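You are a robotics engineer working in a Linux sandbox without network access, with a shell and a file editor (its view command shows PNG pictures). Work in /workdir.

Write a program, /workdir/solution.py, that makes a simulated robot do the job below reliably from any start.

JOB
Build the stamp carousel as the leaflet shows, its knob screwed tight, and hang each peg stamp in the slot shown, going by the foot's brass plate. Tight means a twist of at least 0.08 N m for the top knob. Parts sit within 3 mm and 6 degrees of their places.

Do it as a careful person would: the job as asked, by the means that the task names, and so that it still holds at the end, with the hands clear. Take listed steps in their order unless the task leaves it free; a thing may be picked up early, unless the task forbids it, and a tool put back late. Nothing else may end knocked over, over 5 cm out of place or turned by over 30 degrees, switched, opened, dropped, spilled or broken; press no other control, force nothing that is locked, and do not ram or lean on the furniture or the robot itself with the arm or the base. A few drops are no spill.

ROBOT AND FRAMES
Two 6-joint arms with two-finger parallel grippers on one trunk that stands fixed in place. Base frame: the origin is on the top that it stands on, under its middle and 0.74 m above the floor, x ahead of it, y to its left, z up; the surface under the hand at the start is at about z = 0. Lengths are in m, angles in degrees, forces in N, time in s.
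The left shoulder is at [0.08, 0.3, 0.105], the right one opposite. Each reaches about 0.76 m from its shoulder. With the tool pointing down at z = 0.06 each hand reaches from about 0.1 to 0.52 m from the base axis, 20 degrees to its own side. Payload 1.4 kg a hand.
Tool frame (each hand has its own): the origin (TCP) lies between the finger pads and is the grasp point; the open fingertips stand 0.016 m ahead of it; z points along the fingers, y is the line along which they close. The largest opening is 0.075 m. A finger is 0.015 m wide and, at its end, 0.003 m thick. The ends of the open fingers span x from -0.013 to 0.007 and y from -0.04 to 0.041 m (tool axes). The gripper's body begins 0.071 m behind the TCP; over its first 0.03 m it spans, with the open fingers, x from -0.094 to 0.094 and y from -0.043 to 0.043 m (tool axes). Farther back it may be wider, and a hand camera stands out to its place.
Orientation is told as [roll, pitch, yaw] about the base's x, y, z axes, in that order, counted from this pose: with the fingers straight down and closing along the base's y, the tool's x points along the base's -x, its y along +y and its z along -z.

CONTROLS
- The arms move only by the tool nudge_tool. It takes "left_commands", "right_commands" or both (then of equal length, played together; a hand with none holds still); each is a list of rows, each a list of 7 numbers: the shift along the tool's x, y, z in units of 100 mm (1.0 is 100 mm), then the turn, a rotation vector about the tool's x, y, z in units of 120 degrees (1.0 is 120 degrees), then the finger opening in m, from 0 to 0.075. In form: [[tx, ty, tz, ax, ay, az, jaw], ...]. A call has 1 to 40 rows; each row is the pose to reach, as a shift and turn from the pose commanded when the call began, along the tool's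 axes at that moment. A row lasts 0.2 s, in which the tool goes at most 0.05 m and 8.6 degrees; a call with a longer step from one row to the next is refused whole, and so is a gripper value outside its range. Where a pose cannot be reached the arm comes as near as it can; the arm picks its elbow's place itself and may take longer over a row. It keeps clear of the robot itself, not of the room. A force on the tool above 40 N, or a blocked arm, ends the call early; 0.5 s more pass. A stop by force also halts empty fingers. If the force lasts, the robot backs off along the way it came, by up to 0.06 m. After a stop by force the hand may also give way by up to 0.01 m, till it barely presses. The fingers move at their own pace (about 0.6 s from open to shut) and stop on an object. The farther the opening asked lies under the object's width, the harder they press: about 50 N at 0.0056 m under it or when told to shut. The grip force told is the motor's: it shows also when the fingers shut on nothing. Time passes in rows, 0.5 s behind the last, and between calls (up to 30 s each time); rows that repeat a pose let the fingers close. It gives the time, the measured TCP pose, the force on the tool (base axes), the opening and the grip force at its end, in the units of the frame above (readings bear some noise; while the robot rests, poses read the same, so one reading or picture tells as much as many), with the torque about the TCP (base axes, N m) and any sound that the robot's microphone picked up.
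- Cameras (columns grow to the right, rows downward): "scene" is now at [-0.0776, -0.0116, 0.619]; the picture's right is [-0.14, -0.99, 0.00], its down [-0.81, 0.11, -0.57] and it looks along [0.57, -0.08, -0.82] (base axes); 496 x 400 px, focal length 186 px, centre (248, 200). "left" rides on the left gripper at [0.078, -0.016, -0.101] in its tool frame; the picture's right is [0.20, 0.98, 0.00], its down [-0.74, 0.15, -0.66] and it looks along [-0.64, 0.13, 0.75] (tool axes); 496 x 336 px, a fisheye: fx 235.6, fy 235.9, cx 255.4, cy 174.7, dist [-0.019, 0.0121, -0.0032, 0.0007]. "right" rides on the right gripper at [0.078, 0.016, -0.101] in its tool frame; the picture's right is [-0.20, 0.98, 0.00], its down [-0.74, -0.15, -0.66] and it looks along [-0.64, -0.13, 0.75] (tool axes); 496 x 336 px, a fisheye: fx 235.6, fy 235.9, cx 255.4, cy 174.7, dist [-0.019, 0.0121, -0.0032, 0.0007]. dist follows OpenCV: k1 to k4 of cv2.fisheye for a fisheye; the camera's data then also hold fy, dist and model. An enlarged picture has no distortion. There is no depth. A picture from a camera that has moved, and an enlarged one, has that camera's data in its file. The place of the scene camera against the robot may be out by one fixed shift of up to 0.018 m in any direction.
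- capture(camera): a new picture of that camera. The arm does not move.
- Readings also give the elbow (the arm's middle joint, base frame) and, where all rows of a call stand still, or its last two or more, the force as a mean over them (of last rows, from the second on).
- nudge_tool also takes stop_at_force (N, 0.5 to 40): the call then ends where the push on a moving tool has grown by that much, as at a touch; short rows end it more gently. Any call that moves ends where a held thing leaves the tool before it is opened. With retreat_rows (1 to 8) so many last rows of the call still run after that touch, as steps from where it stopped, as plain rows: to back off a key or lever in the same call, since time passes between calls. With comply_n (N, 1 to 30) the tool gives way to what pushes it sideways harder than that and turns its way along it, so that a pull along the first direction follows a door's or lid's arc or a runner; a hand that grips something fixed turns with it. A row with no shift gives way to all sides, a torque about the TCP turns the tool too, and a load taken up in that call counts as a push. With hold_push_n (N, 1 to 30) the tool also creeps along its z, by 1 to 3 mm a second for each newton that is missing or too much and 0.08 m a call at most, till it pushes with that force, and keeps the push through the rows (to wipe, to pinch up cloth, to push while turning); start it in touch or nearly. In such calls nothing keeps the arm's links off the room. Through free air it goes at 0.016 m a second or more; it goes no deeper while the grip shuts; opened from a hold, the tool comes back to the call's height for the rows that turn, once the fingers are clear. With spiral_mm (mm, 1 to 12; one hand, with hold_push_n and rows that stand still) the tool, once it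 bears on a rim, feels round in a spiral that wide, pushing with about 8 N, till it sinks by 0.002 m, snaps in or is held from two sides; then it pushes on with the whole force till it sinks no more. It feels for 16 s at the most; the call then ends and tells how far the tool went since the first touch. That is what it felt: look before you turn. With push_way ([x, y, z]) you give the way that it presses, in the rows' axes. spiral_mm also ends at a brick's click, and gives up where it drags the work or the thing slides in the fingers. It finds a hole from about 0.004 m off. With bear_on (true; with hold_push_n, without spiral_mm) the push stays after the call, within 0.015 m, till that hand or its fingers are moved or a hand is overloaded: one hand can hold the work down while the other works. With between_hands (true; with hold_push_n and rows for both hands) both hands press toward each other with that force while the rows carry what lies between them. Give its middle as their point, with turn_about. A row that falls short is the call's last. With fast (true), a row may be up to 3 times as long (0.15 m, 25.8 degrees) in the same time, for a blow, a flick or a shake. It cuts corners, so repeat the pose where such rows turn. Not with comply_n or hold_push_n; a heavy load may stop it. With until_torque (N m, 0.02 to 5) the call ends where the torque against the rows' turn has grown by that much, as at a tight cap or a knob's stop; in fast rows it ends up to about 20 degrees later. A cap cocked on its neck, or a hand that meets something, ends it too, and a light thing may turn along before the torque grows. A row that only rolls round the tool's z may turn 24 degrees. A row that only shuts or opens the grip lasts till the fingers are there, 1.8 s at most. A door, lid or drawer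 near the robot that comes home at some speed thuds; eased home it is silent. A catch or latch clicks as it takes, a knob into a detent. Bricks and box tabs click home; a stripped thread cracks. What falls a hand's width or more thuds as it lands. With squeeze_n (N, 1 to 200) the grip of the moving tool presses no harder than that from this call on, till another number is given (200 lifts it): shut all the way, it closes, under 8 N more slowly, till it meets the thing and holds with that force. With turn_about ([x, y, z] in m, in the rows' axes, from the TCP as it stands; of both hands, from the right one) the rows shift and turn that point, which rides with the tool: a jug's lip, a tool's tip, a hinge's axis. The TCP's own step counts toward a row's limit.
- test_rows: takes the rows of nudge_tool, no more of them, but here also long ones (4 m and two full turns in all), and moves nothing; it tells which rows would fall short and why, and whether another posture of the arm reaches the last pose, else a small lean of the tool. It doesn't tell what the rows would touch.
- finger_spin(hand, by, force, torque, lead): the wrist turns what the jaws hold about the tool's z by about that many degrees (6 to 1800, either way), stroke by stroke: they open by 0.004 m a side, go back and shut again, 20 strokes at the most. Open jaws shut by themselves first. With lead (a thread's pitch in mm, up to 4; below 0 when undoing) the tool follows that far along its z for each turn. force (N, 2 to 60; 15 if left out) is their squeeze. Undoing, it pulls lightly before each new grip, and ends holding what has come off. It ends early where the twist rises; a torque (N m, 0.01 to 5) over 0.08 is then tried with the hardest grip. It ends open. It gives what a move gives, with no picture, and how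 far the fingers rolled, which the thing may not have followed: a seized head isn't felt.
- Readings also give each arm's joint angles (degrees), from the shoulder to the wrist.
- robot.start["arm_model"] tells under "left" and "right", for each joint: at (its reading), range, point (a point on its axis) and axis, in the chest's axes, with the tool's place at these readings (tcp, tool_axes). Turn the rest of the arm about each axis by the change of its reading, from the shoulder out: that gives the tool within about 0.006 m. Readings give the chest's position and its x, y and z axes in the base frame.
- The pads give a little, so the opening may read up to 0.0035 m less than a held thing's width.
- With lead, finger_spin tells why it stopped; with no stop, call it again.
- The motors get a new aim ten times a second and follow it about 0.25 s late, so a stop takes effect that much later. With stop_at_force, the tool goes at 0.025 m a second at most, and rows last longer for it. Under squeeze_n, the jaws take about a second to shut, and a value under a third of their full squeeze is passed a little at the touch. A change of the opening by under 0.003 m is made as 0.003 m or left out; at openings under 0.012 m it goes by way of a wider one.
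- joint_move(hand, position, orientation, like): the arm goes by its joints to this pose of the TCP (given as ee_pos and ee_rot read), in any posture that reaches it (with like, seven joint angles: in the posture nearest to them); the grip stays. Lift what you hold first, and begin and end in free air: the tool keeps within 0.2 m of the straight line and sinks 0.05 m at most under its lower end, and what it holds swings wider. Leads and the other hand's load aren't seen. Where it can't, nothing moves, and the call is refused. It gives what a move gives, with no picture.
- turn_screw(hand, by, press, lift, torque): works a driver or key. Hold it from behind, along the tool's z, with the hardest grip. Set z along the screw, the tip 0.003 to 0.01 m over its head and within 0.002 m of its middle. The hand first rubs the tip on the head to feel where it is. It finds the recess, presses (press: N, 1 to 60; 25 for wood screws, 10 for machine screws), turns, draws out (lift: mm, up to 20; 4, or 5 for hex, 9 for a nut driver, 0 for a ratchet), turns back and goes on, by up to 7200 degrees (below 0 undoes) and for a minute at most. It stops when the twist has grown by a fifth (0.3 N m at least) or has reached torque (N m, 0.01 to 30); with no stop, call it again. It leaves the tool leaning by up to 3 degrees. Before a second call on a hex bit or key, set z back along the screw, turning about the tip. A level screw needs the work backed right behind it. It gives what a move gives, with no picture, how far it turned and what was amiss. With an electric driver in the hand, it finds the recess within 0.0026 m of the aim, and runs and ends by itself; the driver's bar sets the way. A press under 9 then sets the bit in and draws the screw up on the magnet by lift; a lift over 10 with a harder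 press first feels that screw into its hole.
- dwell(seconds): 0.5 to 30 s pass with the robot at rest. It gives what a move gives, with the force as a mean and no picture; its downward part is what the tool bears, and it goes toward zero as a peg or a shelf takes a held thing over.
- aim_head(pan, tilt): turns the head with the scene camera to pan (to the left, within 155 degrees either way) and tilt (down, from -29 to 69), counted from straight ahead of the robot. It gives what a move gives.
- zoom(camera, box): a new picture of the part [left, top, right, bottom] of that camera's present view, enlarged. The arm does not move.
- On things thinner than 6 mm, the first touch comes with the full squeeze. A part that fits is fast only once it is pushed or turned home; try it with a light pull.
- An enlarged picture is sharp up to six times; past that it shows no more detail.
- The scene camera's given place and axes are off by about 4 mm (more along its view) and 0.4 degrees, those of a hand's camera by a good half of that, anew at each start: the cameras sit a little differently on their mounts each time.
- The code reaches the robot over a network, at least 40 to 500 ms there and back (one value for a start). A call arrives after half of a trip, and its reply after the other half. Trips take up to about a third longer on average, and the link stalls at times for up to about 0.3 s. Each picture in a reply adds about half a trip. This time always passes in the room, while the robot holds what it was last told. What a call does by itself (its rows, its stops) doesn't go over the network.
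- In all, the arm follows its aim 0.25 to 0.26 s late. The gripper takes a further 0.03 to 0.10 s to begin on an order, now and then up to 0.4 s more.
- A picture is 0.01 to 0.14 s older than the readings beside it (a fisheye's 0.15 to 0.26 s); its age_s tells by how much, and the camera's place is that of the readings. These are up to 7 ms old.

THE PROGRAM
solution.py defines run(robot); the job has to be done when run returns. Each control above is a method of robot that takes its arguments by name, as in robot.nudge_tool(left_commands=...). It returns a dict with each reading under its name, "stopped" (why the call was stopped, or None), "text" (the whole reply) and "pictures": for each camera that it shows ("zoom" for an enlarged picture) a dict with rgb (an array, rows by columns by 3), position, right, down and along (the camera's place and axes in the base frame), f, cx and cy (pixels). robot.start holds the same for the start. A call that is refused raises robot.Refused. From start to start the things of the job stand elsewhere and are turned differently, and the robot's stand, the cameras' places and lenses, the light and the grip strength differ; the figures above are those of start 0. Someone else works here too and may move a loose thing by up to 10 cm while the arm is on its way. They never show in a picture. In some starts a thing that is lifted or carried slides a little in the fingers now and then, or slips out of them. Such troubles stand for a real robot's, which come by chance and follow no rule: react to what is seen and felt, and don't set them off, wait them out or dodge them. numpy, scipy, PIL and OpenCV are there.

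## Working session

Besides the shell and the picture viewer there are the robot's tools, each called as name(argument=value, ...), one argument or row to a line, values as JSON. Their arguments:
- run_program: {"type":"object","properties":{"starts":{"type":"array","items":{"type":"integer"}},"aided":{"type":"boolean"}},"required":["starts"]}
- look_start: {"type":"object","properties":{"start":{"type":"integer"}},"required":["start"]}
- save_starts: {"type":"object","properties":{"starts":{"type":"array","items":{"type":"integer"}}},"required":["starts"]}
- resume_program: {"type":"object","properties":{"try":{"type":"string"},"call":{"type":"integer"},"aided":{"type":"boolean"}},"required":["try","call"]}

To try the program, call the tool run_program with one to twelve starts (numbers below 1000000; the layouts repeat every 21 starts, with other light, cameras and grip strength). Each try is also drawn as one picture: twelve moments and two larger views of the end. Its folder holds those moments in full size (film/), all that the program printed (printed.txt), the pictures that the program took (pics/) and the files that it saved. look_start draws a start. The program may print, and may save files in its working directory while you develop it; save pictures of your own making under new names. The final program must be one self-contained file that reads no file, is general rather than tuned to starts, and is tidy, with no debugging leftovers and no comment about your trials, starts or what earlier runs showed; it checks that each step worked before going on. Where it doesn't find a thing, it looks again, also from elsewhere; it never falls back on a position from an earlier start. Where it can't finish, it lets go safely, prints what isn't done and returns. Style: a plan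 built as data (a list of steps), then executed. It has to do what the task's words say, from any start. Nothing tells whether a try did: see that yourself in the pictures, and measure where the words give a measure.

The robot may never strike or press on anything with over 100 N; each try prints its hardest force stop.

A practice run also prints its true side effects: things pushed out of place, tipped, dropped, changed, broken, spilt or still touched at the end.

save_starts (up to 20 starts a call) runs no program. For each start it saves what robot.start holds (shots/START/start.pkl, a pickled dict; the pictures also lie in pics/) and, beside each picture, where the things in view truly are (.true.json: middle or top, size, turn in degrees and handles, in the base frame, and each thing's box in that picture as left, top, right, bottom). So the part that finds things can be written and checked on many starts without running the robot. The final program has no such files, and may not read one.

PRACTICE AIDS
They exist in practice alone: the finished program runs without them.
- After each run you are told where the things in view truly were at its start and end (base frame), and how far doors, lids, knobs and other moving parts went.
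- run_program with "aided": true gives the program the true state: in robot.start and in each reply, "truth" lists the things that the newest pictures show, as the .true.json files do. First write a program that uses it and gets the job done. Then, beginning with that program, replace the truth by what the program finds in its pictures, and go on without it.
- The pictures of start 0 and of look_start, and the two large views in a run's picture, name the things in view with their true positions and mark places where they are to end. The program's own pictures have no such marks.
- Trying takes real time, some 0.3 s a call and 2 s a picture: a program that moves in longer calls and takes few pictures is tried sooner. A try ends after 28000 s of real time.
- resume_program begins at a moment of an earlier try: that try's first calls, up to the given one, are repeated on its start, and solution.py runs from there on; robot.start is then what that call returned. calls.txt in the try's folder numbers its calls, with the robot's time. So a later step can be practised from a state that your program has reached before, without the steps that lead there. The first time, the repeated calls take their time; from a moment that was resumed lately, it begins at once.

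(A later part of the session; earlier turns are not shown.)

```bash
cd /workdir && grep -v "see .* full\|^find .*:0\.[0-6]" runs/032_start25/dev.txt | sed 's/ T=\[[^]]*\]//; s/  */ /g; s/\[ /[/g' | cut -c1-170 | awk '/^[0-9]+ /{n=$1} n<=560' | head -190
```

```text
311 see scene zoom n=627 low=
312 move left 10 t=526.2 at=[239.2 221.4 191.2] miss=[0.9 -1.3 -1.3 -0.2 -0.1 -0.2] w=75.1 F=[-0.8, 1.0, -0.8] 
314 move left 8 t=535.1 at=[390.7 181.3 190.3] miss=[-1. -1.1 -0.9 -0.1 0.1 -0.2] w=75.1 F=[-1.5, 0.5, -0.7] 
316 move left 15 t=547.9 at=[360.9 89.5 207.4] miss=[-1.5 0.7 1.7 0.3 0. 0.1] w=75.1 F=[0.3, 0.2, -0.3] 
318 move left 7 t=554.6 at=[231.6 20.9 190.3] miss=[-1.2 0.2 -0.6 0.2 0.2 0.2] w=75.1 F=[0.0, -0.6, 0.8] 
320 move left 13 t=566.4 at=[210.7 121.2 179.4] miss=[0.2 -0.6 1.3 -0.1 0.2 -0.3] w=75.1 F=[-0.8, -0.7, 0.5] 
322 move left 15 t=577.5 at=[219.1 361.7 251.1] miss=[0.8 -1.5 -0.6 -0.3 -0.1 -0.1] w=75.1 F=[0.5, 0.3, -0.9] 
323 move right 10 t=580.3 at=[239.6 -219.6 191.2] miss=[0.4 -0.4 -1.2 -0.1 -0.2 0.2] w=74.8 F=[1.0, -0.5, -0.3] 
325 move right 8 t=589.0 at=[390.8 -181.8 188.7] miss=[-0.6 1.2 1. -0. 0. 0.1] w=74.8 F=[-0.4, 0.3, -0.7] 
327 move right 15 t=600.0 at=[359.6 -90.9 208.2] miss=[0.3 0.4 1.1 0.1 -0.1 -0.4] w=74.8 F=[0.2, -0.6, -0.3] 
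329 move right 8 t=606.2 at=[231.9 -20.1 190.1] miss=[-1.8 -0.6 -0.8 0.4 -0. -0.1] w=74.8 F=[0.3, 0.2, -0.4] 
331 move right 13 t=618.3 at=[211.9 -120.1 180.4] miss=[-1.5 -0.3 -0.7 -0.1 0.3 0.2] w=74.8 F=[-0.3, 1.1, 0.1] 
333 move right 16 t=628.3 at=[400.1 57.6 87.4] miss=[1.1 0.9 0.6 -0.1 -0.1 -0.1] w=74.8 F=[2.2, 0.8, 0.7] 
find right sleeve2:0.89@[391.5 49.8 10.3][0.8 -0.6 0. ]
335 move right 25 t=643.6 at=[219.1 -357.4 250. ] miss=[-1.1 -2. 0.1 0.3 0. -0.5] w=74.8 F=[-0.2, 0.5, -0.1] 
END survey calls 30 real 140 cpu 83
CHECKPOINT 336 survey
337 move right 24 t=650.5 at=[404.3 37.8 84.3] miss=[1.5 1.1 1. 0. -0.2 0.4] w=74.8 F=[2.0, 0.5, 0.4] 
find right sleeve2:0.74@[420.1 28.1 10.3][-0.8 0.6 0. ]
340 move right 24 t=664.1 at=[221. -359.7 249.4] miss=[-0.8 -1.1 0.3 -0.4 0.3 -0.7] w=74.8 F=[0.4, 0.0, 0.6] 
341 move left 17 t=668.3 at=[430.6 41.3 105.1] miss=[-0.1 0.4 0.5 -0.1 -0.1 0.2] w=0.0 F=[-0.9, 0.1, 0.3] 
343 move left 6 t=670.8 at=[430.4 42.2 65.3] miss=[0.1 -0.3 0.3 0. 0.1 0.1] w=0.0 F=[1.3, -0.8, 0.5] 
344 move left 17 t=674.9 at=[411.6 38. 68.9] miss=[-24.4 0.9 -2.4 -0.2 5.7 0.1] w=0.0 F=[5.8, 1.6, -1.5] 
345 move left 21 t=679.8 at=[379.4 36.2 67.9] miss=[-19.7 0.5 -1.5 0. 5. -0.1] w=0.0 F=[4.3, 0.3, -0.5] 
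346 move left 18 t=684.1 at=[430. 43.6 104.3] miss=[0.5 -1.8 1.2 -0.1 -0.2 -0. ] w=0.0 F=[-0.6, 0.8, -0.5] 
347 move left 17 t=688.3 at=[218.1 358.9 249.8] miss=[1.9 1.1 0.2 0.1 -0.3 -0.5] w=0.0 F=[1.1, -0.5, 0.1] 
353 see scene zoom n=646 low=
PRINT the upper sleeve: there is no way to set sleeve2 aside
354 move left 18 t=695.4 at=[411.4 79.6 86. ] miss=[1.5 -1.4 -0.8 -0. -0.4 -0.1] w=75.1 F=[-0.2, -0.3, -0.1] 
find left sleeve2:0.79@[392.4 49.6 10.3][0.8 -0.6 0. ]
===== sleeve2 left tilt 98 spin 0 cost 18.2/14.7 at [392.4 49.6 10.3] out [0. 0. 0.]
357 move left 15 t=703.5 at=[413.4 32.6 76.2] miss=[0.1 -0.4 1.3 0.2 -0.1 0.5] w=36.0 F=[-3.1, 1.1, -1.2] 
359 move left 7 t=706.1 at=[415.7 31.8 36.9] miss=[-2.3 0.3 0.4 0.2 0. 0.1] w=36.0 F=[0.3, -0.1, 0.6] 
360 see left zoom n=207 low= dtool=[-0.2 -0.4 -0.3 0. 0.1 -0.1]
361 move left 4 t=708.1 at=[413.9 32.3 20.7] miss=[-0.3 0. 0.6 0. -0.3 0.1] w=36.0 F=[1.5, -0.3, 0.2] 
362 move left 3 t=710.2 at=[414.5 32.3 20.6] miss=[-0.8 0. 0.4 0.1 -0.1 0.1] w=19.7 F=[0.0, -0.8, 0.1] 
363 move left 6 t=712.1 at=[414.7 32.7 58.8] miss=[-0.2 -0.4 1.8 -0.1 -0.1 0. ] w=19.7 F=[0.0, 0.9, -0.6] 
364 move left 21 t=717.1 at=[352.6 228.4 83.4] miss=[1.7 0.8 -0.8 0.2 -0.2 -0.1] w=19.7 F=[0.4, -1.3, 0.7] 
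366 see left zoom n=83 low= dtool=[-0. -0. 0. -0. -0. -0.] held sleeve2 0.98/85 off=[-0.7 -0.3 -0.5 -0.5 -0.4 -0.2] onfoot=[-60.7 -172.7 74.5] lean=[-28.6 -49.6]
367 move left 7 t=720.0 at=[354.3 227.9 31.5] miss=[-0.8 0.9 -2.1 -0.3 0. -0.3] w=19.7 F=[0.8, 0.8, 0.8] 
368 move left 6 t=721.9 at=[353.2 229.3 18.2] miss=[0.6 -0.5 -0.3 0.2 0.2 0. ] w=19.7 F=[1.4, -0.7, 2.9] 
369 move left 3 t=723.5 at=[353.1 229.2 18.3] miss=[0.4 -0.2 -0.3 0.1 0.1 0. ] w=29.9 F=[-0.4, -0.3, -0.2] 
370 move left 10 t=726.2 at=[351.8 229.5 73.8] miss=[1.1 -0.3 1.3 -0. -0.1 0.1] w=29.9 F=[-0.4, 0.0, 0.2] 
PRINT the upper sleeve: sleeve2 was hard to reach
372 move left 16 t=730.7 at=[347.7 221.4 85. ] miss=[0.3 -1.6 -0.6 -0.1 0.1 -0.3] w=75.1 F=[0.4, -0.4, -0.3] 
find left sleeve2:0.81@[356.9 236.5 10.3][-0.4 -0.9 0. ]
===== sleeve2 left tilt 82 spin 0 cost 12.2/5.3 at [356.9 236.5 10.3] out [0. 0. 0.]
375 move left 16 t=738.6 at=[353.9 228.4 78. ] miss=[-0.3 1.3 -0.9 0.1 0.1 0.3] w=36.0 F=[-0.4, 0.8, 0.8] 
377 move left 7 t=741.2 at=[354.2 229.3 37.2] miss=[-0.9 0.2 -0.3 -0.1 -0.2 0.1] w=36.0 F=[0.2, -0.1, 1.0] 
378 see left zoom n=117 low= dtool=[0.3 0.5 0. 0. -0. -0. ]
379 move left 4 t=743.1 at=[353.6 229.6 21.5] miss=[-0.1 -0.1 -0.3 -0. 0.1 0.3] w=36.0 F=[0.3, 0.1, 1.2] 
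380 move left 3 t=745.2 at=[354. 229.4 21.1] miss=[-0.6 0.1 0.2 -0. 0.1 -0.1] w=19.7 F=[0.7, 0.5, 0.2] 
381 move left 6 t=747.2 at=[353.9 229.4 59.9] miss=[0. 0.5 1.1 0. 0. 0.1] w=19.7 F=[0.3, 0.4, -0.8] 
383 move left 15 t=751.2 at=[327.7 178.9 106.1] miss=[13.1 -15.9 44.8 -31.4 -10. -5.4] w=0.0 F=[0.1, 0.3, 1.1] stopped in row 9 (left hand): the held thing left the tool;
PRINT the upper sleeve: sleeve2 has slipped out of the fingers
384 move left 3 t=754.5 at=[327.7 178.8 106.1] miss=[0.3 0.3 -0.2 0.1 -0.1 -0.1] w=9.9 F=[0.4, -2.0, 0.3] 
385 move left 8 t=756.8 at=[327.2 179.2 145.8] miss=[0.5 -0.3 0.3 0. -0. 0. ] w=9.9 F=[0.2, 0.3, -0.8] 
386 move left 12 t=759.9 at=[222. 358.9 251.9] miss=[-2. 0.9 -1.9 0. 0.1 -0.3] w=9.9 F=[0.6, -0.6, -0.3] 
392 see scene zoom n=645 low=
393 move left 10 t=771.7 at=[239. 219.6 189.7] miss=[1. 0.4 0.3 0.1 -0.2 -0.1] w=75.1 F=[-0.4, 1.0, 0.2] 
find left sleeve2:0.74@[312.1 134.6 10.3][-0.2 -1. 0. ]
395 move left 10 t=783.3 at=[220.4 361.3 249.9] miss=[-0.3 -0.5 -0.3 -0.2 0.2 -0.3] w=75.1 F=[0.5, 0.0, -1.1] 
396 move left 17 t=787.6 at=[308.3 117.9 84.9] miss=[-0.5 -0.8 0.3 -0.3 -0. 0.2] w=75.1 F=[-0.3, 0.3, 0.3] 
find left sleeve2:0.88@[303.5 99. 10.3][0.2 1. 0. ]
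===== sleeve2 left tilt 66 spin 0 cost 1.3/0.6 at [303.5 99. 10.3] out [1.5 15.9 0. ]
399 move left 31 t=801.9 at=[310.9 132.2 77.1] miss=[0.3 -0.5 -0.2 0.3 0.2 0.5] w=36.0 F=[0.4, -1.1, 1.2] 
401 move left 7 t=804.5 at=[311.7 131.6 34.5] miss=[-0.3 0. 1.2 -0. -0. -0.1] w=36.0 F=[0.1, 0.4, 0.0] 
402 see left zoom n=175 low= dtool=[0.2 0. 1.6 -0.2 0.1 0.1]
403 move left 5 t=806.7 at=[311.7 131.7 19.9] miss=[-0.3 -0. -0.4 0.2 -0.2 -0. ] w=36.0 F=[0.2, -0.4, 1.1] 
404 move left 3 t=808.8 at=[311.4 131.5 19. ] miss=[0. 0.2 0.6 0.1 -0.1 -0. ] w=19.7 F=[0.0, 0.5, 0.3] 
405 move left 11 t=811.7 at=[312.7 146.8 58. ] miss=[0.1 0.6 0.4 -0.1 -0. 0.2] w=19.7 F=[0.7, -0.3, 0.5] 
406 move left 27 t=817.9 at=[319.7 254.5 79.4] miss=[0.9 0.3 0.8 0.2 -0.1 -0.2] w=19.7 F=[-0.8, 0.1, -0.5] 
408 see left zoom n=60 low= dtool=[0. 0. -0. 0. 0. -0.] held sleeve2 1.00/60 off=[0.1 0.3 0.2 -0.1 0.7 0.2] onfoot=[-44.2 -258.1 70.9] lean=[1.2 57.3]
409 move left 7 t=820.9 at=[320.1 255.1 30.1] miss=[0.2 -0.2 -0.8 -0.4 0.2 -0. ] w=19.7 F=[0.1, 0.1, 1.1] 
410 move left 6 t=822.8 at=[320.5 255.1 19.7] miss=[0.1 -0.4 -2.1 0.1 0.2 -0. ] w=19.7 F=[0.3, -0.2, 0.0] 
411 move left 3 t=824.7 at=[320.4 254.9 19.1] miss=[0.1 -0. -0.9 0. 0.1 -0. ] w=29.9 F=[-0.3, 0.5, 0.2] 
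412 move left 10 t=827.5 at=[320.4 255.3 74.6] miss=[-0. 0.3 1.4 -0.1 -0.1 0.2] w=29.9 F=[0.1, -0.3, -0.8] 
PRINT the upper sleeve: sleeve2 was hard to reach
414 move left 17 t=832.4 at=[321.6 270.6 84.7] miss=[-0.7 0.6 -0.1 -0.2 -0.1 0.3] w=75.1 F=[0.8, -0.6, -0.2] 
find left sleeve2:0.75@[320.9 289. 10.3][0.1 -1. 0. ]
===== sleeve2 left tilt 75 spin 0 cost 5.9/3.8 at [320.9 289. 10.3] out [0. 0. 0.]
417 move left 19 t=840.1 at=[321.7 277.5 77.5] miss=[0. 0.6 -0.5 0.2 -0. -0.2] w=35.7 F=[0.0, -0.3, 0.8] 
419 move left 7 t=842.7 at=[319.9 278.5 37.1] miss=[1.3 -0.1 -0.8 0.2 -0.2 -0.2] w=35.7 F=[0.7, 0.2, 0.0] 
420 see left zoom n=141 low= dtool=[0. -0.2 0.3 0.1 0. 0. ]
421 move left 5 t=844.9 at=[320.6 278.1 20.4] miss=[0.7 0.2 0.2 0.1 0.1 0.2] w=35.7 F=[-0.3, -0.4, -0.1] 
422 move left 3 t=847.0 at=[321.5 277.8 20.3] miss=[-0.5 0.5 0.1 0.1 0.1 -0. ] w=20.1 F=[0.1, 0.0, 0.1] 
423 move left 6 t=848.9 at=[321.7 278.6 58.6] miss=[-0.4 -1.3 1.5 -0. -0. -0.2] w=20.1 F=[-0.2, -0.5, -0.8] 
424 move left 25 t=854.6 at=[348.3 213.8 81.6] miss=[-1.5 0.3 0.5 -0.1 0.3 0.3] w=20.1 F=[-0.2, -0.6, 0.2] 
426 see left zoom n=52 low= dtool=[-0. 0. 0. -0. -0. -0.] held sleeve2 0.99/52 off=[0.1 -0. -0.1 -0.1 0.4 0.1] onfoot=[-63.3 -172.9 72.5] lean=[-29.3 -49.2]
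427 move left 7 t=857.6 at=[346. 214.9 30.9] miss=[0.5 -0.9 -1.1 0.1 -0.2 0. ] w=20.1 F=[-0.5, -0.1, 0.4] 
428 move left 6 t=859.5 at=[347. 213.8 19. ] miss=[-0. 0.2 -0.9 0. -0.2 -0. ] w=20.1 F=[1.5, 1.4, 3.1] 
429 move left 3 t=861.0 at=[347. 214. 18.4] miss=[-0.1 -0.1 0. 0. -0.3 -0.1] w=30.3 F=[-0.9, 0.2, -0.1] 
430 move left 10 t=863.7 at=[346.7 213.8 73.3] miss=[0. 0.2 2. 0. 0.1 0.1] w=30.3 F=[0.4, -0.1, -0.9] 
PRINT the upper sleeve: sleeve2 was hard to reach
===== sleeve2 left tilt 94 spin 0 cost 5.1/0.7 at [349.4 201.2 10.3] out [0. 0. 0.]
432 move left 31 t=872.8 at=[350.4 205.3 76.6] miss=[0.1 0.3 0.4 0.1 -0.1 -0.4] w=35.4 F=[0.2, 0.3, 0.1] 
434 move left 7 t=875.5 at=[351.2 206. 37.5] miss=[0.6 -0.7 -0.5 0. -0. -0. ] w=35.4 F=[0.0, -0.1, 0.9] 
435 see left zoom n=142 low= dtool=[-0.6 -0.6 -0. 0. 0. -0. ]
436 move left 5 t=877.7 at=[352.2 205.9 21.4] miss=[-0.2 -0.3 -0.2 -0.1 -0.1 0.1] w=35.4 F=[0.2, -0.6, 1.2] 
437 move left 3 t=879.8 at=[351.8 206.1 20.9] miss=[0.3 -0.4 0.4 -0.1 -0. 0.1] w=19.7 F=[0.2, 0.6, 0.1] 
438 move left 6 t=881.7 at=[351.2 206.5 59.5] miss=[0.8 -0.3 1.2 -0.1 -0.2 0.1] w=19.7 F=[0.4, -0.1, 0.5] 
439 move left 32 t=890.3 at=[393.2 -133.7 154.6] miss=[-2.6 -0.8 -0. -0.1 0.4 -0.3] w=19.7 F=[-0.4, 0.1, -0.9] 
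440 see left zoom n=84 low= dtool=[0. -0. -0. 0. 0. 0.] held sleeve2 1.00/84 off=[-1.3 -0.1 1. -0.2 -0.6 -0.1] onfoot=[-87.4 176.5 145.2] lean=[47.6 10.6]
441 move right 14 t=894.3 at=[327.3 -158.2 182. ] miss=[1.7 -1.2 0.4 -0.2 0.1 -0.3] w=36.0 F=[0.1, -0.1, 0.7] 
443 move right 6 t=896.6 at=[347. -153.2 169.6] miss=[1.9 -0.4 -0.2 -0.2 -0.2 -0.1] w=36.0 F=[-0.8, -0.4, 0.5] 
444 see right zoom n=93 low= dtool=[-0. -0.3 0.1 0. -0. -0. ] held sleeve2 0.97/96 off=[-1.4 0.9 0.9 0.2 -0.7 -0.9] onfoot=[-86.8 175.9 143.9] lean=[47.1 11. ]
445 move right 5 t=898.9 at=[360. -147.8 160.4] miss=[1.1 -1.1 0.1 -0.1 0.1 0. ] w=36.0 F=[0.5, 0.6, 0.9] 
446 move right 3 t=901.2 at=[360.2 -148.1 160.2] miss=[0.4 -0.3 0.3 0.2 -0. 0.1] w=19.7 F=[-0.3, -1.1, -0.2] 
447 move left 3 t=902.8 at=[393. -133.6 154.1] miss=[-1.4 -0.6 0.4 -0.2 0.2 0. ] w=29.9 F=[0.7, -0.4, 0.0] 
448 move right 7 t=904.9 at=[330.5 -159.5 181.5] miss=[-0.9 -0.1 0.6 0. 0.3 -0. ] w=19.7 F=[0.7, 0.4, -0.3] 
449 move left 23 t=910.3 at=[220.9 356.2 251.8] miss=[-0.8 3.3 -1.6 -0. 0.2 -0. ] w=29.9 F=[0.0, -0.2, 0.0] 
450 move right 15 t=914.0 at=[289.5 19.9 203.9] miss=[2. -0.2 -1.5 -0.1 0. 0.2] w=19.7 F=[0.5, -1.2, -0.9] 
452 see right zoom n=315 low= dtool=[0.2 -0. -0.2 0. 0. 0. ] held sleeve2 0.99/53 off=[2.5 0.3 -0.3 -0.3 1.8 -0.2] onfoot=[3.2 2.1 162. ] lean=[-1.2 -1.4]
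453 move right 3 t=916.3 at=[290.5 19.9 192.1] miss=[1.6 0.3 0.4 0.3 -0.2 -0.2] w=19.7 F=[0.3, 1.8, -0.4] 
454 see right zoom n=284 low= dtool=[-0.1 -0. -0.5 -0.1 0. 0. ] held sleeve2 0.96/84 off=[2.1 0.3 0.6 -0.6 1.9 -0.5] onfoot=[1.4 -0.2 149.7] lean=[-0.3 -0.3]
455 move right 3 t=918.1 at=[290. 19.9 192.4] miss=[1.5 -0.3 0.6 0.1 -0.3 -0.2] w=19.7 F=[0.2, 0.4, -1.4] 
456 move right 3 t=919.5 at=[291.2 19.2 192.5] miss=[0.4 0.3 0.5 0.2 -0.2 -0.2] w=19.7 F=[0.5, 0.7, -0.7] 
457 move right 5 t=921.2 at=[291.6 20.4 181.1] miss=[-0.1 -0.8 -0. 0.2 -0.1 -0.2] w=19.7 F=[0.2, 1.3, -0.3] 
458 see right zoom n=313 low= dtool=[-0.1 0.2 -0.3 -0. 0. 0.1] held sleeve2 0.99/86 off=[2.2 0.2 0.6 -0.6 1.8 -0.8] onfoot=[0.1 -0.9 138.8] lean=[-0.1 -0.1]
459 move right 3 t=923.0 at=[291.2 19.5 181.2] miss=[0.3 0.3 -0.3 -0.2 0.3 -0. ] w=19.7 F=[0.7, 0.9, 0.7] 
460 move right 6 t=924.9 at=[291.6 19.3 166.4] miss=[0.1 0.4 -0.4 -0.1 0.2 0.1] w=19.7 F=[-0.4, 0.6, 0.6] 
461 move right 9 t=927.5 at=[291.3 20.2 117.6] miss=[0.3 -0.3 -0.5 -0.3 -0. -0.1] w=19.7 F=[-1.2, -0.6, 0.2] 
462 move right 3 t=928.8 at=[291.2 20.2 117.7] miss=[0.2 -0.2 -0.4 -0.1 0.1 0. ] w=29.6 F=[0.0, 0.5, -0.5] 
463 move right 10 t=931.5 at=[291.4 20.2 176.5] miss=[-0.2 0. -0.3 -0.2 0.1 -0.1] w=29.6 F=[-1.5, -0.3, -0.7] 
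465 see right zoom n=304 low= dtool=[0.1 0.2 -0.2 -0. -0. -0. ]
DONE the upper sleeve off [0.1 0. 0.3] [0. -0.1 0. ] wheel [0. -0. 0.] calls 129 real 250 cpu 50
CHECKPOINT 466 the upper sleeve
===== swheel left tilt 28 spin 130 cost 0.7/0.0 at [168.7 -50.3 0. ] out [0. 0. 0.]
467 move right 18 t=938.7 at=[224.7 -360.5 250.9] miss=[-5. 0.6 -0.6 0.2 0.2 -0.3] w=29.6 F=[1.0, 0.6, 0.7] 
468 move left 21 t=943.7 at=[167.8 -44. 74.9] miss=[-0.2 -0.7 2.2 0.2 -0.1 0. ] w=38.8 F=[-0.1, -0.8, 0.3] 
470 move left 7 t=946.4 at=[167.3 -45.1 39.4] miss=[0.3 -0. 1. 0.1 0.1 0.2] w=38.8 F=[0.8, 0.4, 1.7] 
471 see left zoom n=194 low= dtool=[1. 0.7 -1.4 0.1 -0.1 -0. ]
472 move left 4 t=948.3 at=[167.7 -44.9 24.3] miss=[-0.3 -0.1 -0.2 0.1 0.1 0.2] w=38.8 F=[1.1, 0.2, -0.3] 
473 move left 3 t=950.5 at=[167.1 -45.3 24. ] miss=[0.4 0.3 0.3 0. 0. -0.1] w=22.8 F=[0.0, -0.2, 0.6] 
474 move left 6 t=952.4 at=[166.5 -45.8 63.9] miss=[0.3 0. 1. -0.1 -0.1 0. ] w=22.8 F=[0.1, 0.1, -0.3] 
475 move left 21 t=957.5 at=[291.3 29.8 186.6] miss=[0.3 -0.5 0.9 -0.4 -0.2 -0.1] w=22.8 F=[0.6, -1.3, 1.0] 
478 see left zoom n=211 low= dtool=[-0. -0. -0.1 0. -0. -0. ] held swheel 0.96/156 off=[-0.8 -0.2 -0.4 0. -0.2 -0.1] onfoot=[1.5 0.5 162.1] lean=[-0.2 0.2] yaw=0.0
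479 move left 3 t=961.2 at=[291.4 32.1 174.4] miss=[0.7 -1.6 0. -0.2 -0.2 -0.2] w=22.8 F=[0.3, -1.1, 0.5] 
481 see left zoom n=167 low= dtool=[-0. -0. -0. 0. -0. -0.] held swheel 0.96/156 off=[-0.8 -0.1 -0.6 0.1 -0.2 -0.1] onfoot=[0.6 -1.9 151.1] lean=[-0.1 0.2] yaw=0.2
482 move left 3 t=963.7 at=[292. 30.6 175. ] miss=[0.2 -0.2 -0.7 -0. -0. -0.1] w=22.8 F=[0.3, 0.8, -1.1] 
483 move left 6 t=965.6 at=[292.5 30. 162.3] miss=[-0.7 0.1 -0. -0.2 -0.2 -0.3] w=22.8 F=[0.3, -0.6, -0.1] 
485 see left zoom n=164 low= dtool=[0. -0. -0.1 0. 0. -0. ] held swheel 0.96/139 off=[-0.8 -0.2 -0.7 0.1 -0.3 -0.1] onfoot=[-0.8 -0.1 138.9] lean=[-0.1 0.1] yaw=0.3
486 move left 3 t=968.1 at=[291.8 29.6 162.4] miss=[0.2 0.6 -0.1 0.1 0.2 0. ] w=22.8 F=[-0.2, -0.2, -0.4] 
487 move left 3 t=969.4 at=[291.8 29.6 162.4] miss=[0.3 0.8 -0.2 0.1 0.1 -0. ] w=22.8 F=[-0.9, 0.8, -0.5] 
488 move left 3 t=970.7 at=[292.1 29.9 162.5] miss=[-0.1 0.4 -0.3 0.1 0.1 -0. ] w=22.8 F=[-0.4, -0.1, 0.1] 
489 move left 6 t=972.7 at=[292. 31.3 147.4] miss=[0. -1. -0.1 -0. -0.1 -0. ] w=22.8 F=[1.5, -1.0, 0.6] 
490 move left 4 t=974.2 at=[292. 30.3 135.2] miss=[0.1 -0. -0.9 0.1 -0.1 0.1] w=22.8 F=[0.1, 0.2, -0.2] 
491 move left 3 t=975.5 at=[292.8 29.6 135.1] miss=[-0.8 0.6 -0.4 0. -0.1 -0.1] w=33.0 F=[-0.7, 0.8, 0.5] 
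492 move left 8 t=977.8 at=[294.2 27.6 176. ] miss=[-1.9 1.5 0.2 0.1 0.1 0. ] w=33.0 F=[-0.3, 1.5, -0.6] 
494 see left zoom n=177 low= dtool=[0. -0.1 0.1 0. 0. 0. ]
DONE the small wheel off [0.2 -0.3 0.7] [0.1 0.1 0.2] wheel [0.1 0.1 0.2] calls 28 real 40 cpu 4
CHECKPOINT 495 the small wheel
===== white right tilt 22 spin 40 cost 4.3/0.0 at [255.1 -154.5 0. ] out [0. 0. 0.]
496 move left 15 t=984.9 at=[217.3 360.4 253.5] miss=[2.7 -0.8 -2.8 -0.4 0.2 -0.4] w=33.0 F=[0.2, 0.0, -0.1] 
497 move right 13 t=988.2 at=[250. -158.1 88.7] miss=[1.9 1. -1.3 -0.4 -0.1 0.2] w=32.6 F=[0.7, 0.5, 1.7] 
499 move right 6 t=990.7 at=[250.5 -157.1 63.3] miss=[1.5 -0.1 0.1 -0.1 -0.1 0.2] w=32.6 F=[-0.1, 0.1, 0.0] 
500 see right zoom n=111 low= dtool=[-0.3 -0.3 0.1 -0.1 0.1 -0. ]
501 move right 4 t=992.6 at=[251.6 -156.6 46.9] miss=[0.4 -0.6 0.5 0.1 -0.2 0.1] w=32.6 F=[-0.8, -0.1, 0.4] 
502 move right 3 t=994.7 at=[251.7 -156.7 46.4] miss=[0.1 -0.1 0.8 0. -0.1 -0. ] w=15.6 F=[-0.4, 0.3, -0.3] 
503 move right 6 t=996.7 at=[252.9 -155.4 85. ] miss=[-1.1 -1.3 1.2 -0.1 0.1 -0.1] w=15.6 F=[-0.1, -1.0, -0.9] 
505 move right 13 t=999.2 at=[243.1 -47. 174.8] miss=[-21.8 68.9 -1.3 1.9 -1.9 -12.1] w=0.0 F=[-0.6, -1.2, -1.6] stopped in row 9 (right hand): the held thing left the to
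PRINT the small white stamp: white has slipped out of the fingers
506 move right 3 t=1002.2 at=[243. -46.9 174.8] miss=[0.2 -0.2 -0.1 -0.1 -0. -0.1] w=9.9 F=[-0.4, -0.7, -0.8] 
507 move right 8 t=1004.5 at=[243.2 -46.6 214.4] miss=[-0.6 -0.1 0.4 -0.1 0.1 0.1] w=9.9 F=[-0.3, -1.5, 0.0] 
508 move right 15 t=1008.3 at=[222.5 -362. 247.8] miss=[-2.4 2.1 2.3 -0.3 -0.3 -0. ] w=9.9 F=[0.4, -0.2, 0.5] 
514 see scene zoom n=406 low=foot:0.65/13
515 move left 10 t=1021.4 at=[238.5 221.8 190.4] miss=[1.5 -1.7 -0.4 -0.1 -0.1 0.2] w=74.5 F=[-0.5, 0.8, 0.0] 
517 move left 8 t=1032.3 at=[388.9 184.4 189. ] miss=[1.2 -3.7 0.5 -0.3 -0.1 -0.5] w=74.5 F=[-0.9, -0.4, -1.3] 
519 move left 15 t=1044.6 at=[362.7 87.9 208.6] miss=[-2.8 2.2 0.5 0.1 0.2 0.1] w=74.5 F=[0.4, 0.8, -0.6] 
521 move left 7 t=1054.5 at=[232.4 18.4 186.5] miss=[-2. 1.9 3. -0.3 0. -0.1] w=74.5 F=[0.4, -1.3, 0.3] 
find left white:0.71@[226.4 -70.1 10.6][0.6 0.8 -0.1]
523 move left 15 t=1067.8 at=[220.4 359.8 255.7] miss=[0.6 0.6 -4.8 -0.2 0.2 -0.3] w=74.5 F=[-0.5, -0.5, -0.3] 
524 move right 17 t=1072.0 at=[239. -52.4 87.3] miss=[2.4 0. -3. -0.2 0.2 -0.3] w=75.1 F=[0.2, 0.2, -0.1] 
find right white:0.90@[226.4 -69.5 10.6][0.6 0.8 -0.1]
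===== white right tilt 125 spin 0 cost 8.3/3.5 at [226.4 -69.5 10.6] out [-16.5 -22.6 0. ]
527 move right 6 t=1078.8 at=[226. -69.4 77.1] miss=[0.3 0. 0.2 0.3 -0.1 0.1] w=35.0 F=[-0.5, -1.9, -0.7] 
529 move right 7 t=1081.4 at=[226.1 -69.2 36.6] miss=[0.6 -0.1 -0.3 0.5 -0.2 -0.2] w=35.0 F=[-0.3, -0.2, 1.2] 
530 see right zoom n=222 low= dtool=[1.2 -0.3 -0.4 -0.1 0. -0.1]
531 move right 4 t=1083.5 at=[226.7 -68.1 19.8] miss=[-0.4 -1.3 0.4 0.2 0.2 -0.1] w=35.0 F=[0.0, -0.5, 0.9] 
532 move right 3 t=1084.8 at=[226.5 -68.9 19.4] miss=[-0. -0.4 0.7 -0.1 0.2 0.2] w=35.0 F=[-0.2, 1.2, 0.4] 
533 move right 3 t=1086.9 at=[226.5 -69.3 19.7] miss=[-0.1 0.2 0.1 -0.2 -0. -0. ] w=18.7 F=[1.0, 0.3, 0.7] 
534 move right 12 t=1090.0 at=[210. -92.5 60.1] miss=[-0.2 0.8 -0.3 0. 0. 0.2] w=18.7 F=[0.7, 0.0, -0.6] 
535 move right 13 t=1095.2 at=[184.5 -57.9 136.7] miss=[-0.2 -0.5 0.7 -0.1 0.2 0.1] w=18.7 F=[-0.4, 0.2, -0.1] 
536 see right zoom n=35 low= dtool=[-0. -0. 0. 0. -0. 0.] held white 0.94/37 off=[-0.5 0. -0.2 -0.3 -0.4 -0.1] onfoot=[119.8 70.2 129.1] lean=[9.4 -50.9]
537 move left 17 t=1099.8 at=[163.1 22. 159.4] miss=[-2.1 1.8 3.5 0. 0. 0.5] w=32.0 F=[-0.1, -0.7, 0.5] 
539 move left 6 t=1102.2 at=[168.2 4. 151.6] miss=[-1.4 -1. 1.7 -0. 0.1 0.2] w=32.0 F=[0.1, 0.8, 0.7] 
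540 see left zoom n=9 low= dtool=[0. -0. -0. 0. -0. 0.] held white 0.97/10 off=[-1.1 0.4 -0.4 -0.2 -0.4 -0.1] onfoot=[120.2 70. 130.1] lean=[9.3 -50.9]
541 move left 4 t=1104.2 at=[169.9 -10.8 144.9] miss=[0.4 -0.2 2.3 -0.1 -0. 0.1] w=32.0 F=[0.6, 0.6, -0.1] 
542 move left 3 t=1105.5 at=[170.1 -11.1 146.3] miss=[-0.7 -0.2 0.8 0.1 0.1 0. ] w=32.0 F=[0.1, -0.4, -0.2] 
543 move left 3 t=1107.6 at=[170.5 -10.9 146.9] miss=[-0.8 -0.3 -0.1 0.1 0.1 -0.1] w=15.6 F=[0.3, -0.2, 0.4] 
```

View /workdir/runs/032_start25/film.png

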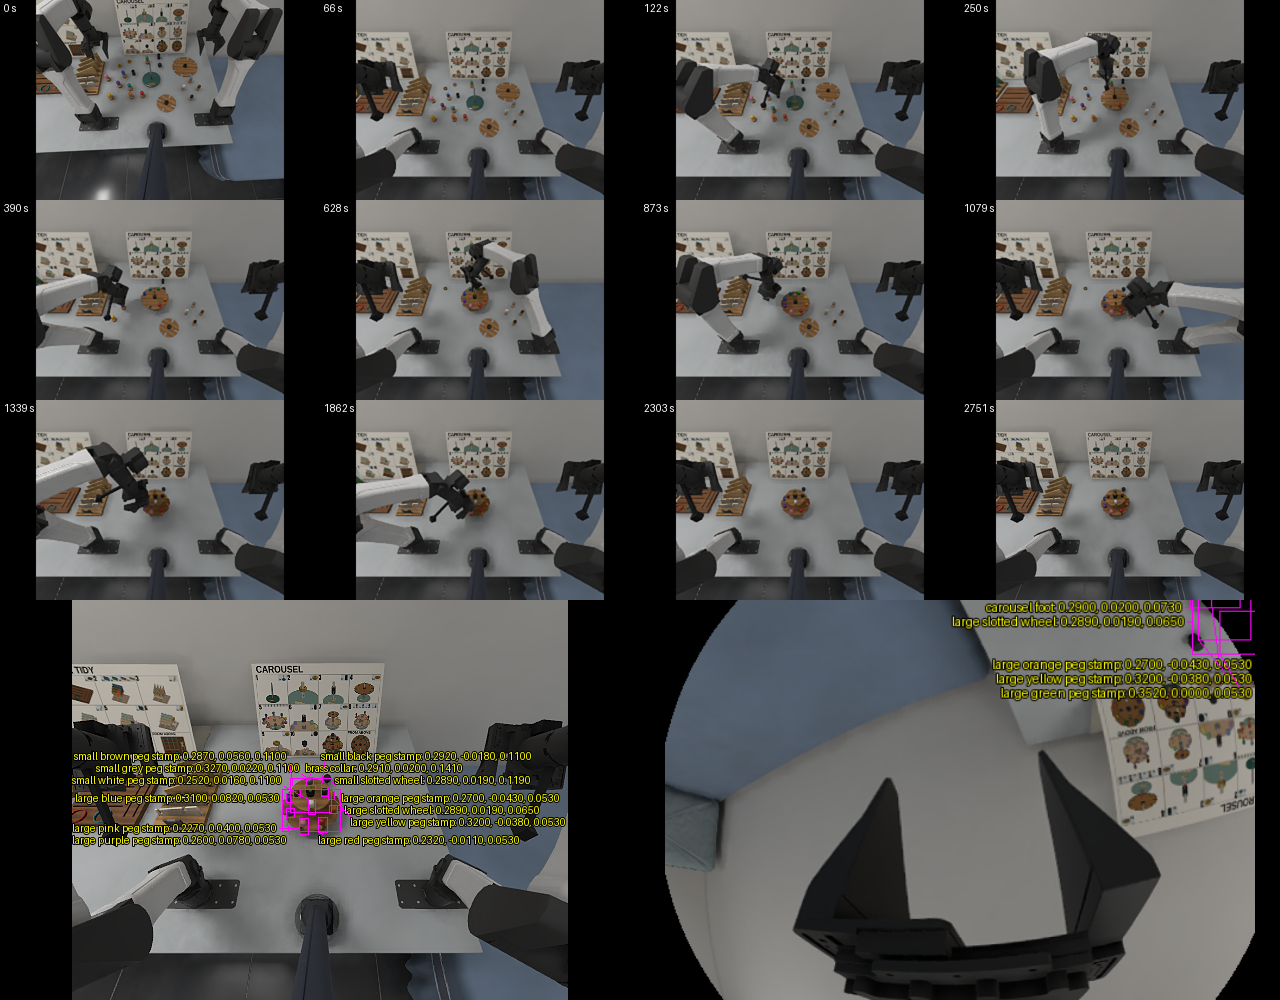

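```bash
cd /workdir && ls && wc -l src/*.py
```

```text
T1.pkl
a.txt
b.txt
build.py
c.txt
cal.pkl
d.txt
dev.py
devlib.py
e1.py
e2.py
e3.py
ed.py
exp1.py
exp10.py
exp11.py
exp12.py
exp13.py
exp14.py
exp15.py
exp2.py
exp3.py
exp4.py
exp5.py
exp6.py
exp7.py
exp8.py
exp9.py
g.py
kin.py
kin0.py
kin_lib.py
lg.sh
lib.py
mont.py
o.png
o1.txt
o2.txt
ov.sh
pics
ready.txt
rows.pkl
runs
sc.pkl
shots
show.py
slips.py
solution.py
src
src_028
src_030
src_old1
src_old2
start0
sup.pkl
t1.py
t10.py
t11.py
t12.py
t13.py
t14.py
t15.py
t16.py
t17.py
t18.py
t19.py
t2.py
t20.py
t21.py
t22.py
t23.py
t24.py
t25.py
t26.py
t27.py
t28.py
t29.py
t3.py
t30.py
t31.py
t32.py
t33.py
t34.py
t35.py
t36.py
t37.py
t38.py
t39.py
t4.py
t40.py
t41.py
t42.py
t43.py
t44.py
t45.py
t46.py
t47.py
t48.py
t49.py
t5.py
t50.py
t51.py
t52.py
t53.py
t54.py
t55.py
t56.py
t57.py
t58.py
t59.py
t6.py
t60.py
t61.py
t62.py
t63.py
t64.py
t65.py
t66.py
t67.py
t68.py
t69.py
t7.py
t70.py
t8.py
t9.py
v.png
vlib.py
vlib2.py
   123 src/a_geom.py
   128 src/b_shapes.py
   195 src/c_view.py
    73 src/d_match.py
   197 src/e_belief.py
   141 src/f_arm.py
   236 src/g_world.py
   137 src/h_find.py
   173 src/i_space.py
   294 src/j_grips.py
   142 src/k_moves.py
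   140 src/l_look.py
   338 src/m_work.py
   248 src/n_plan.py
  2565 total
```

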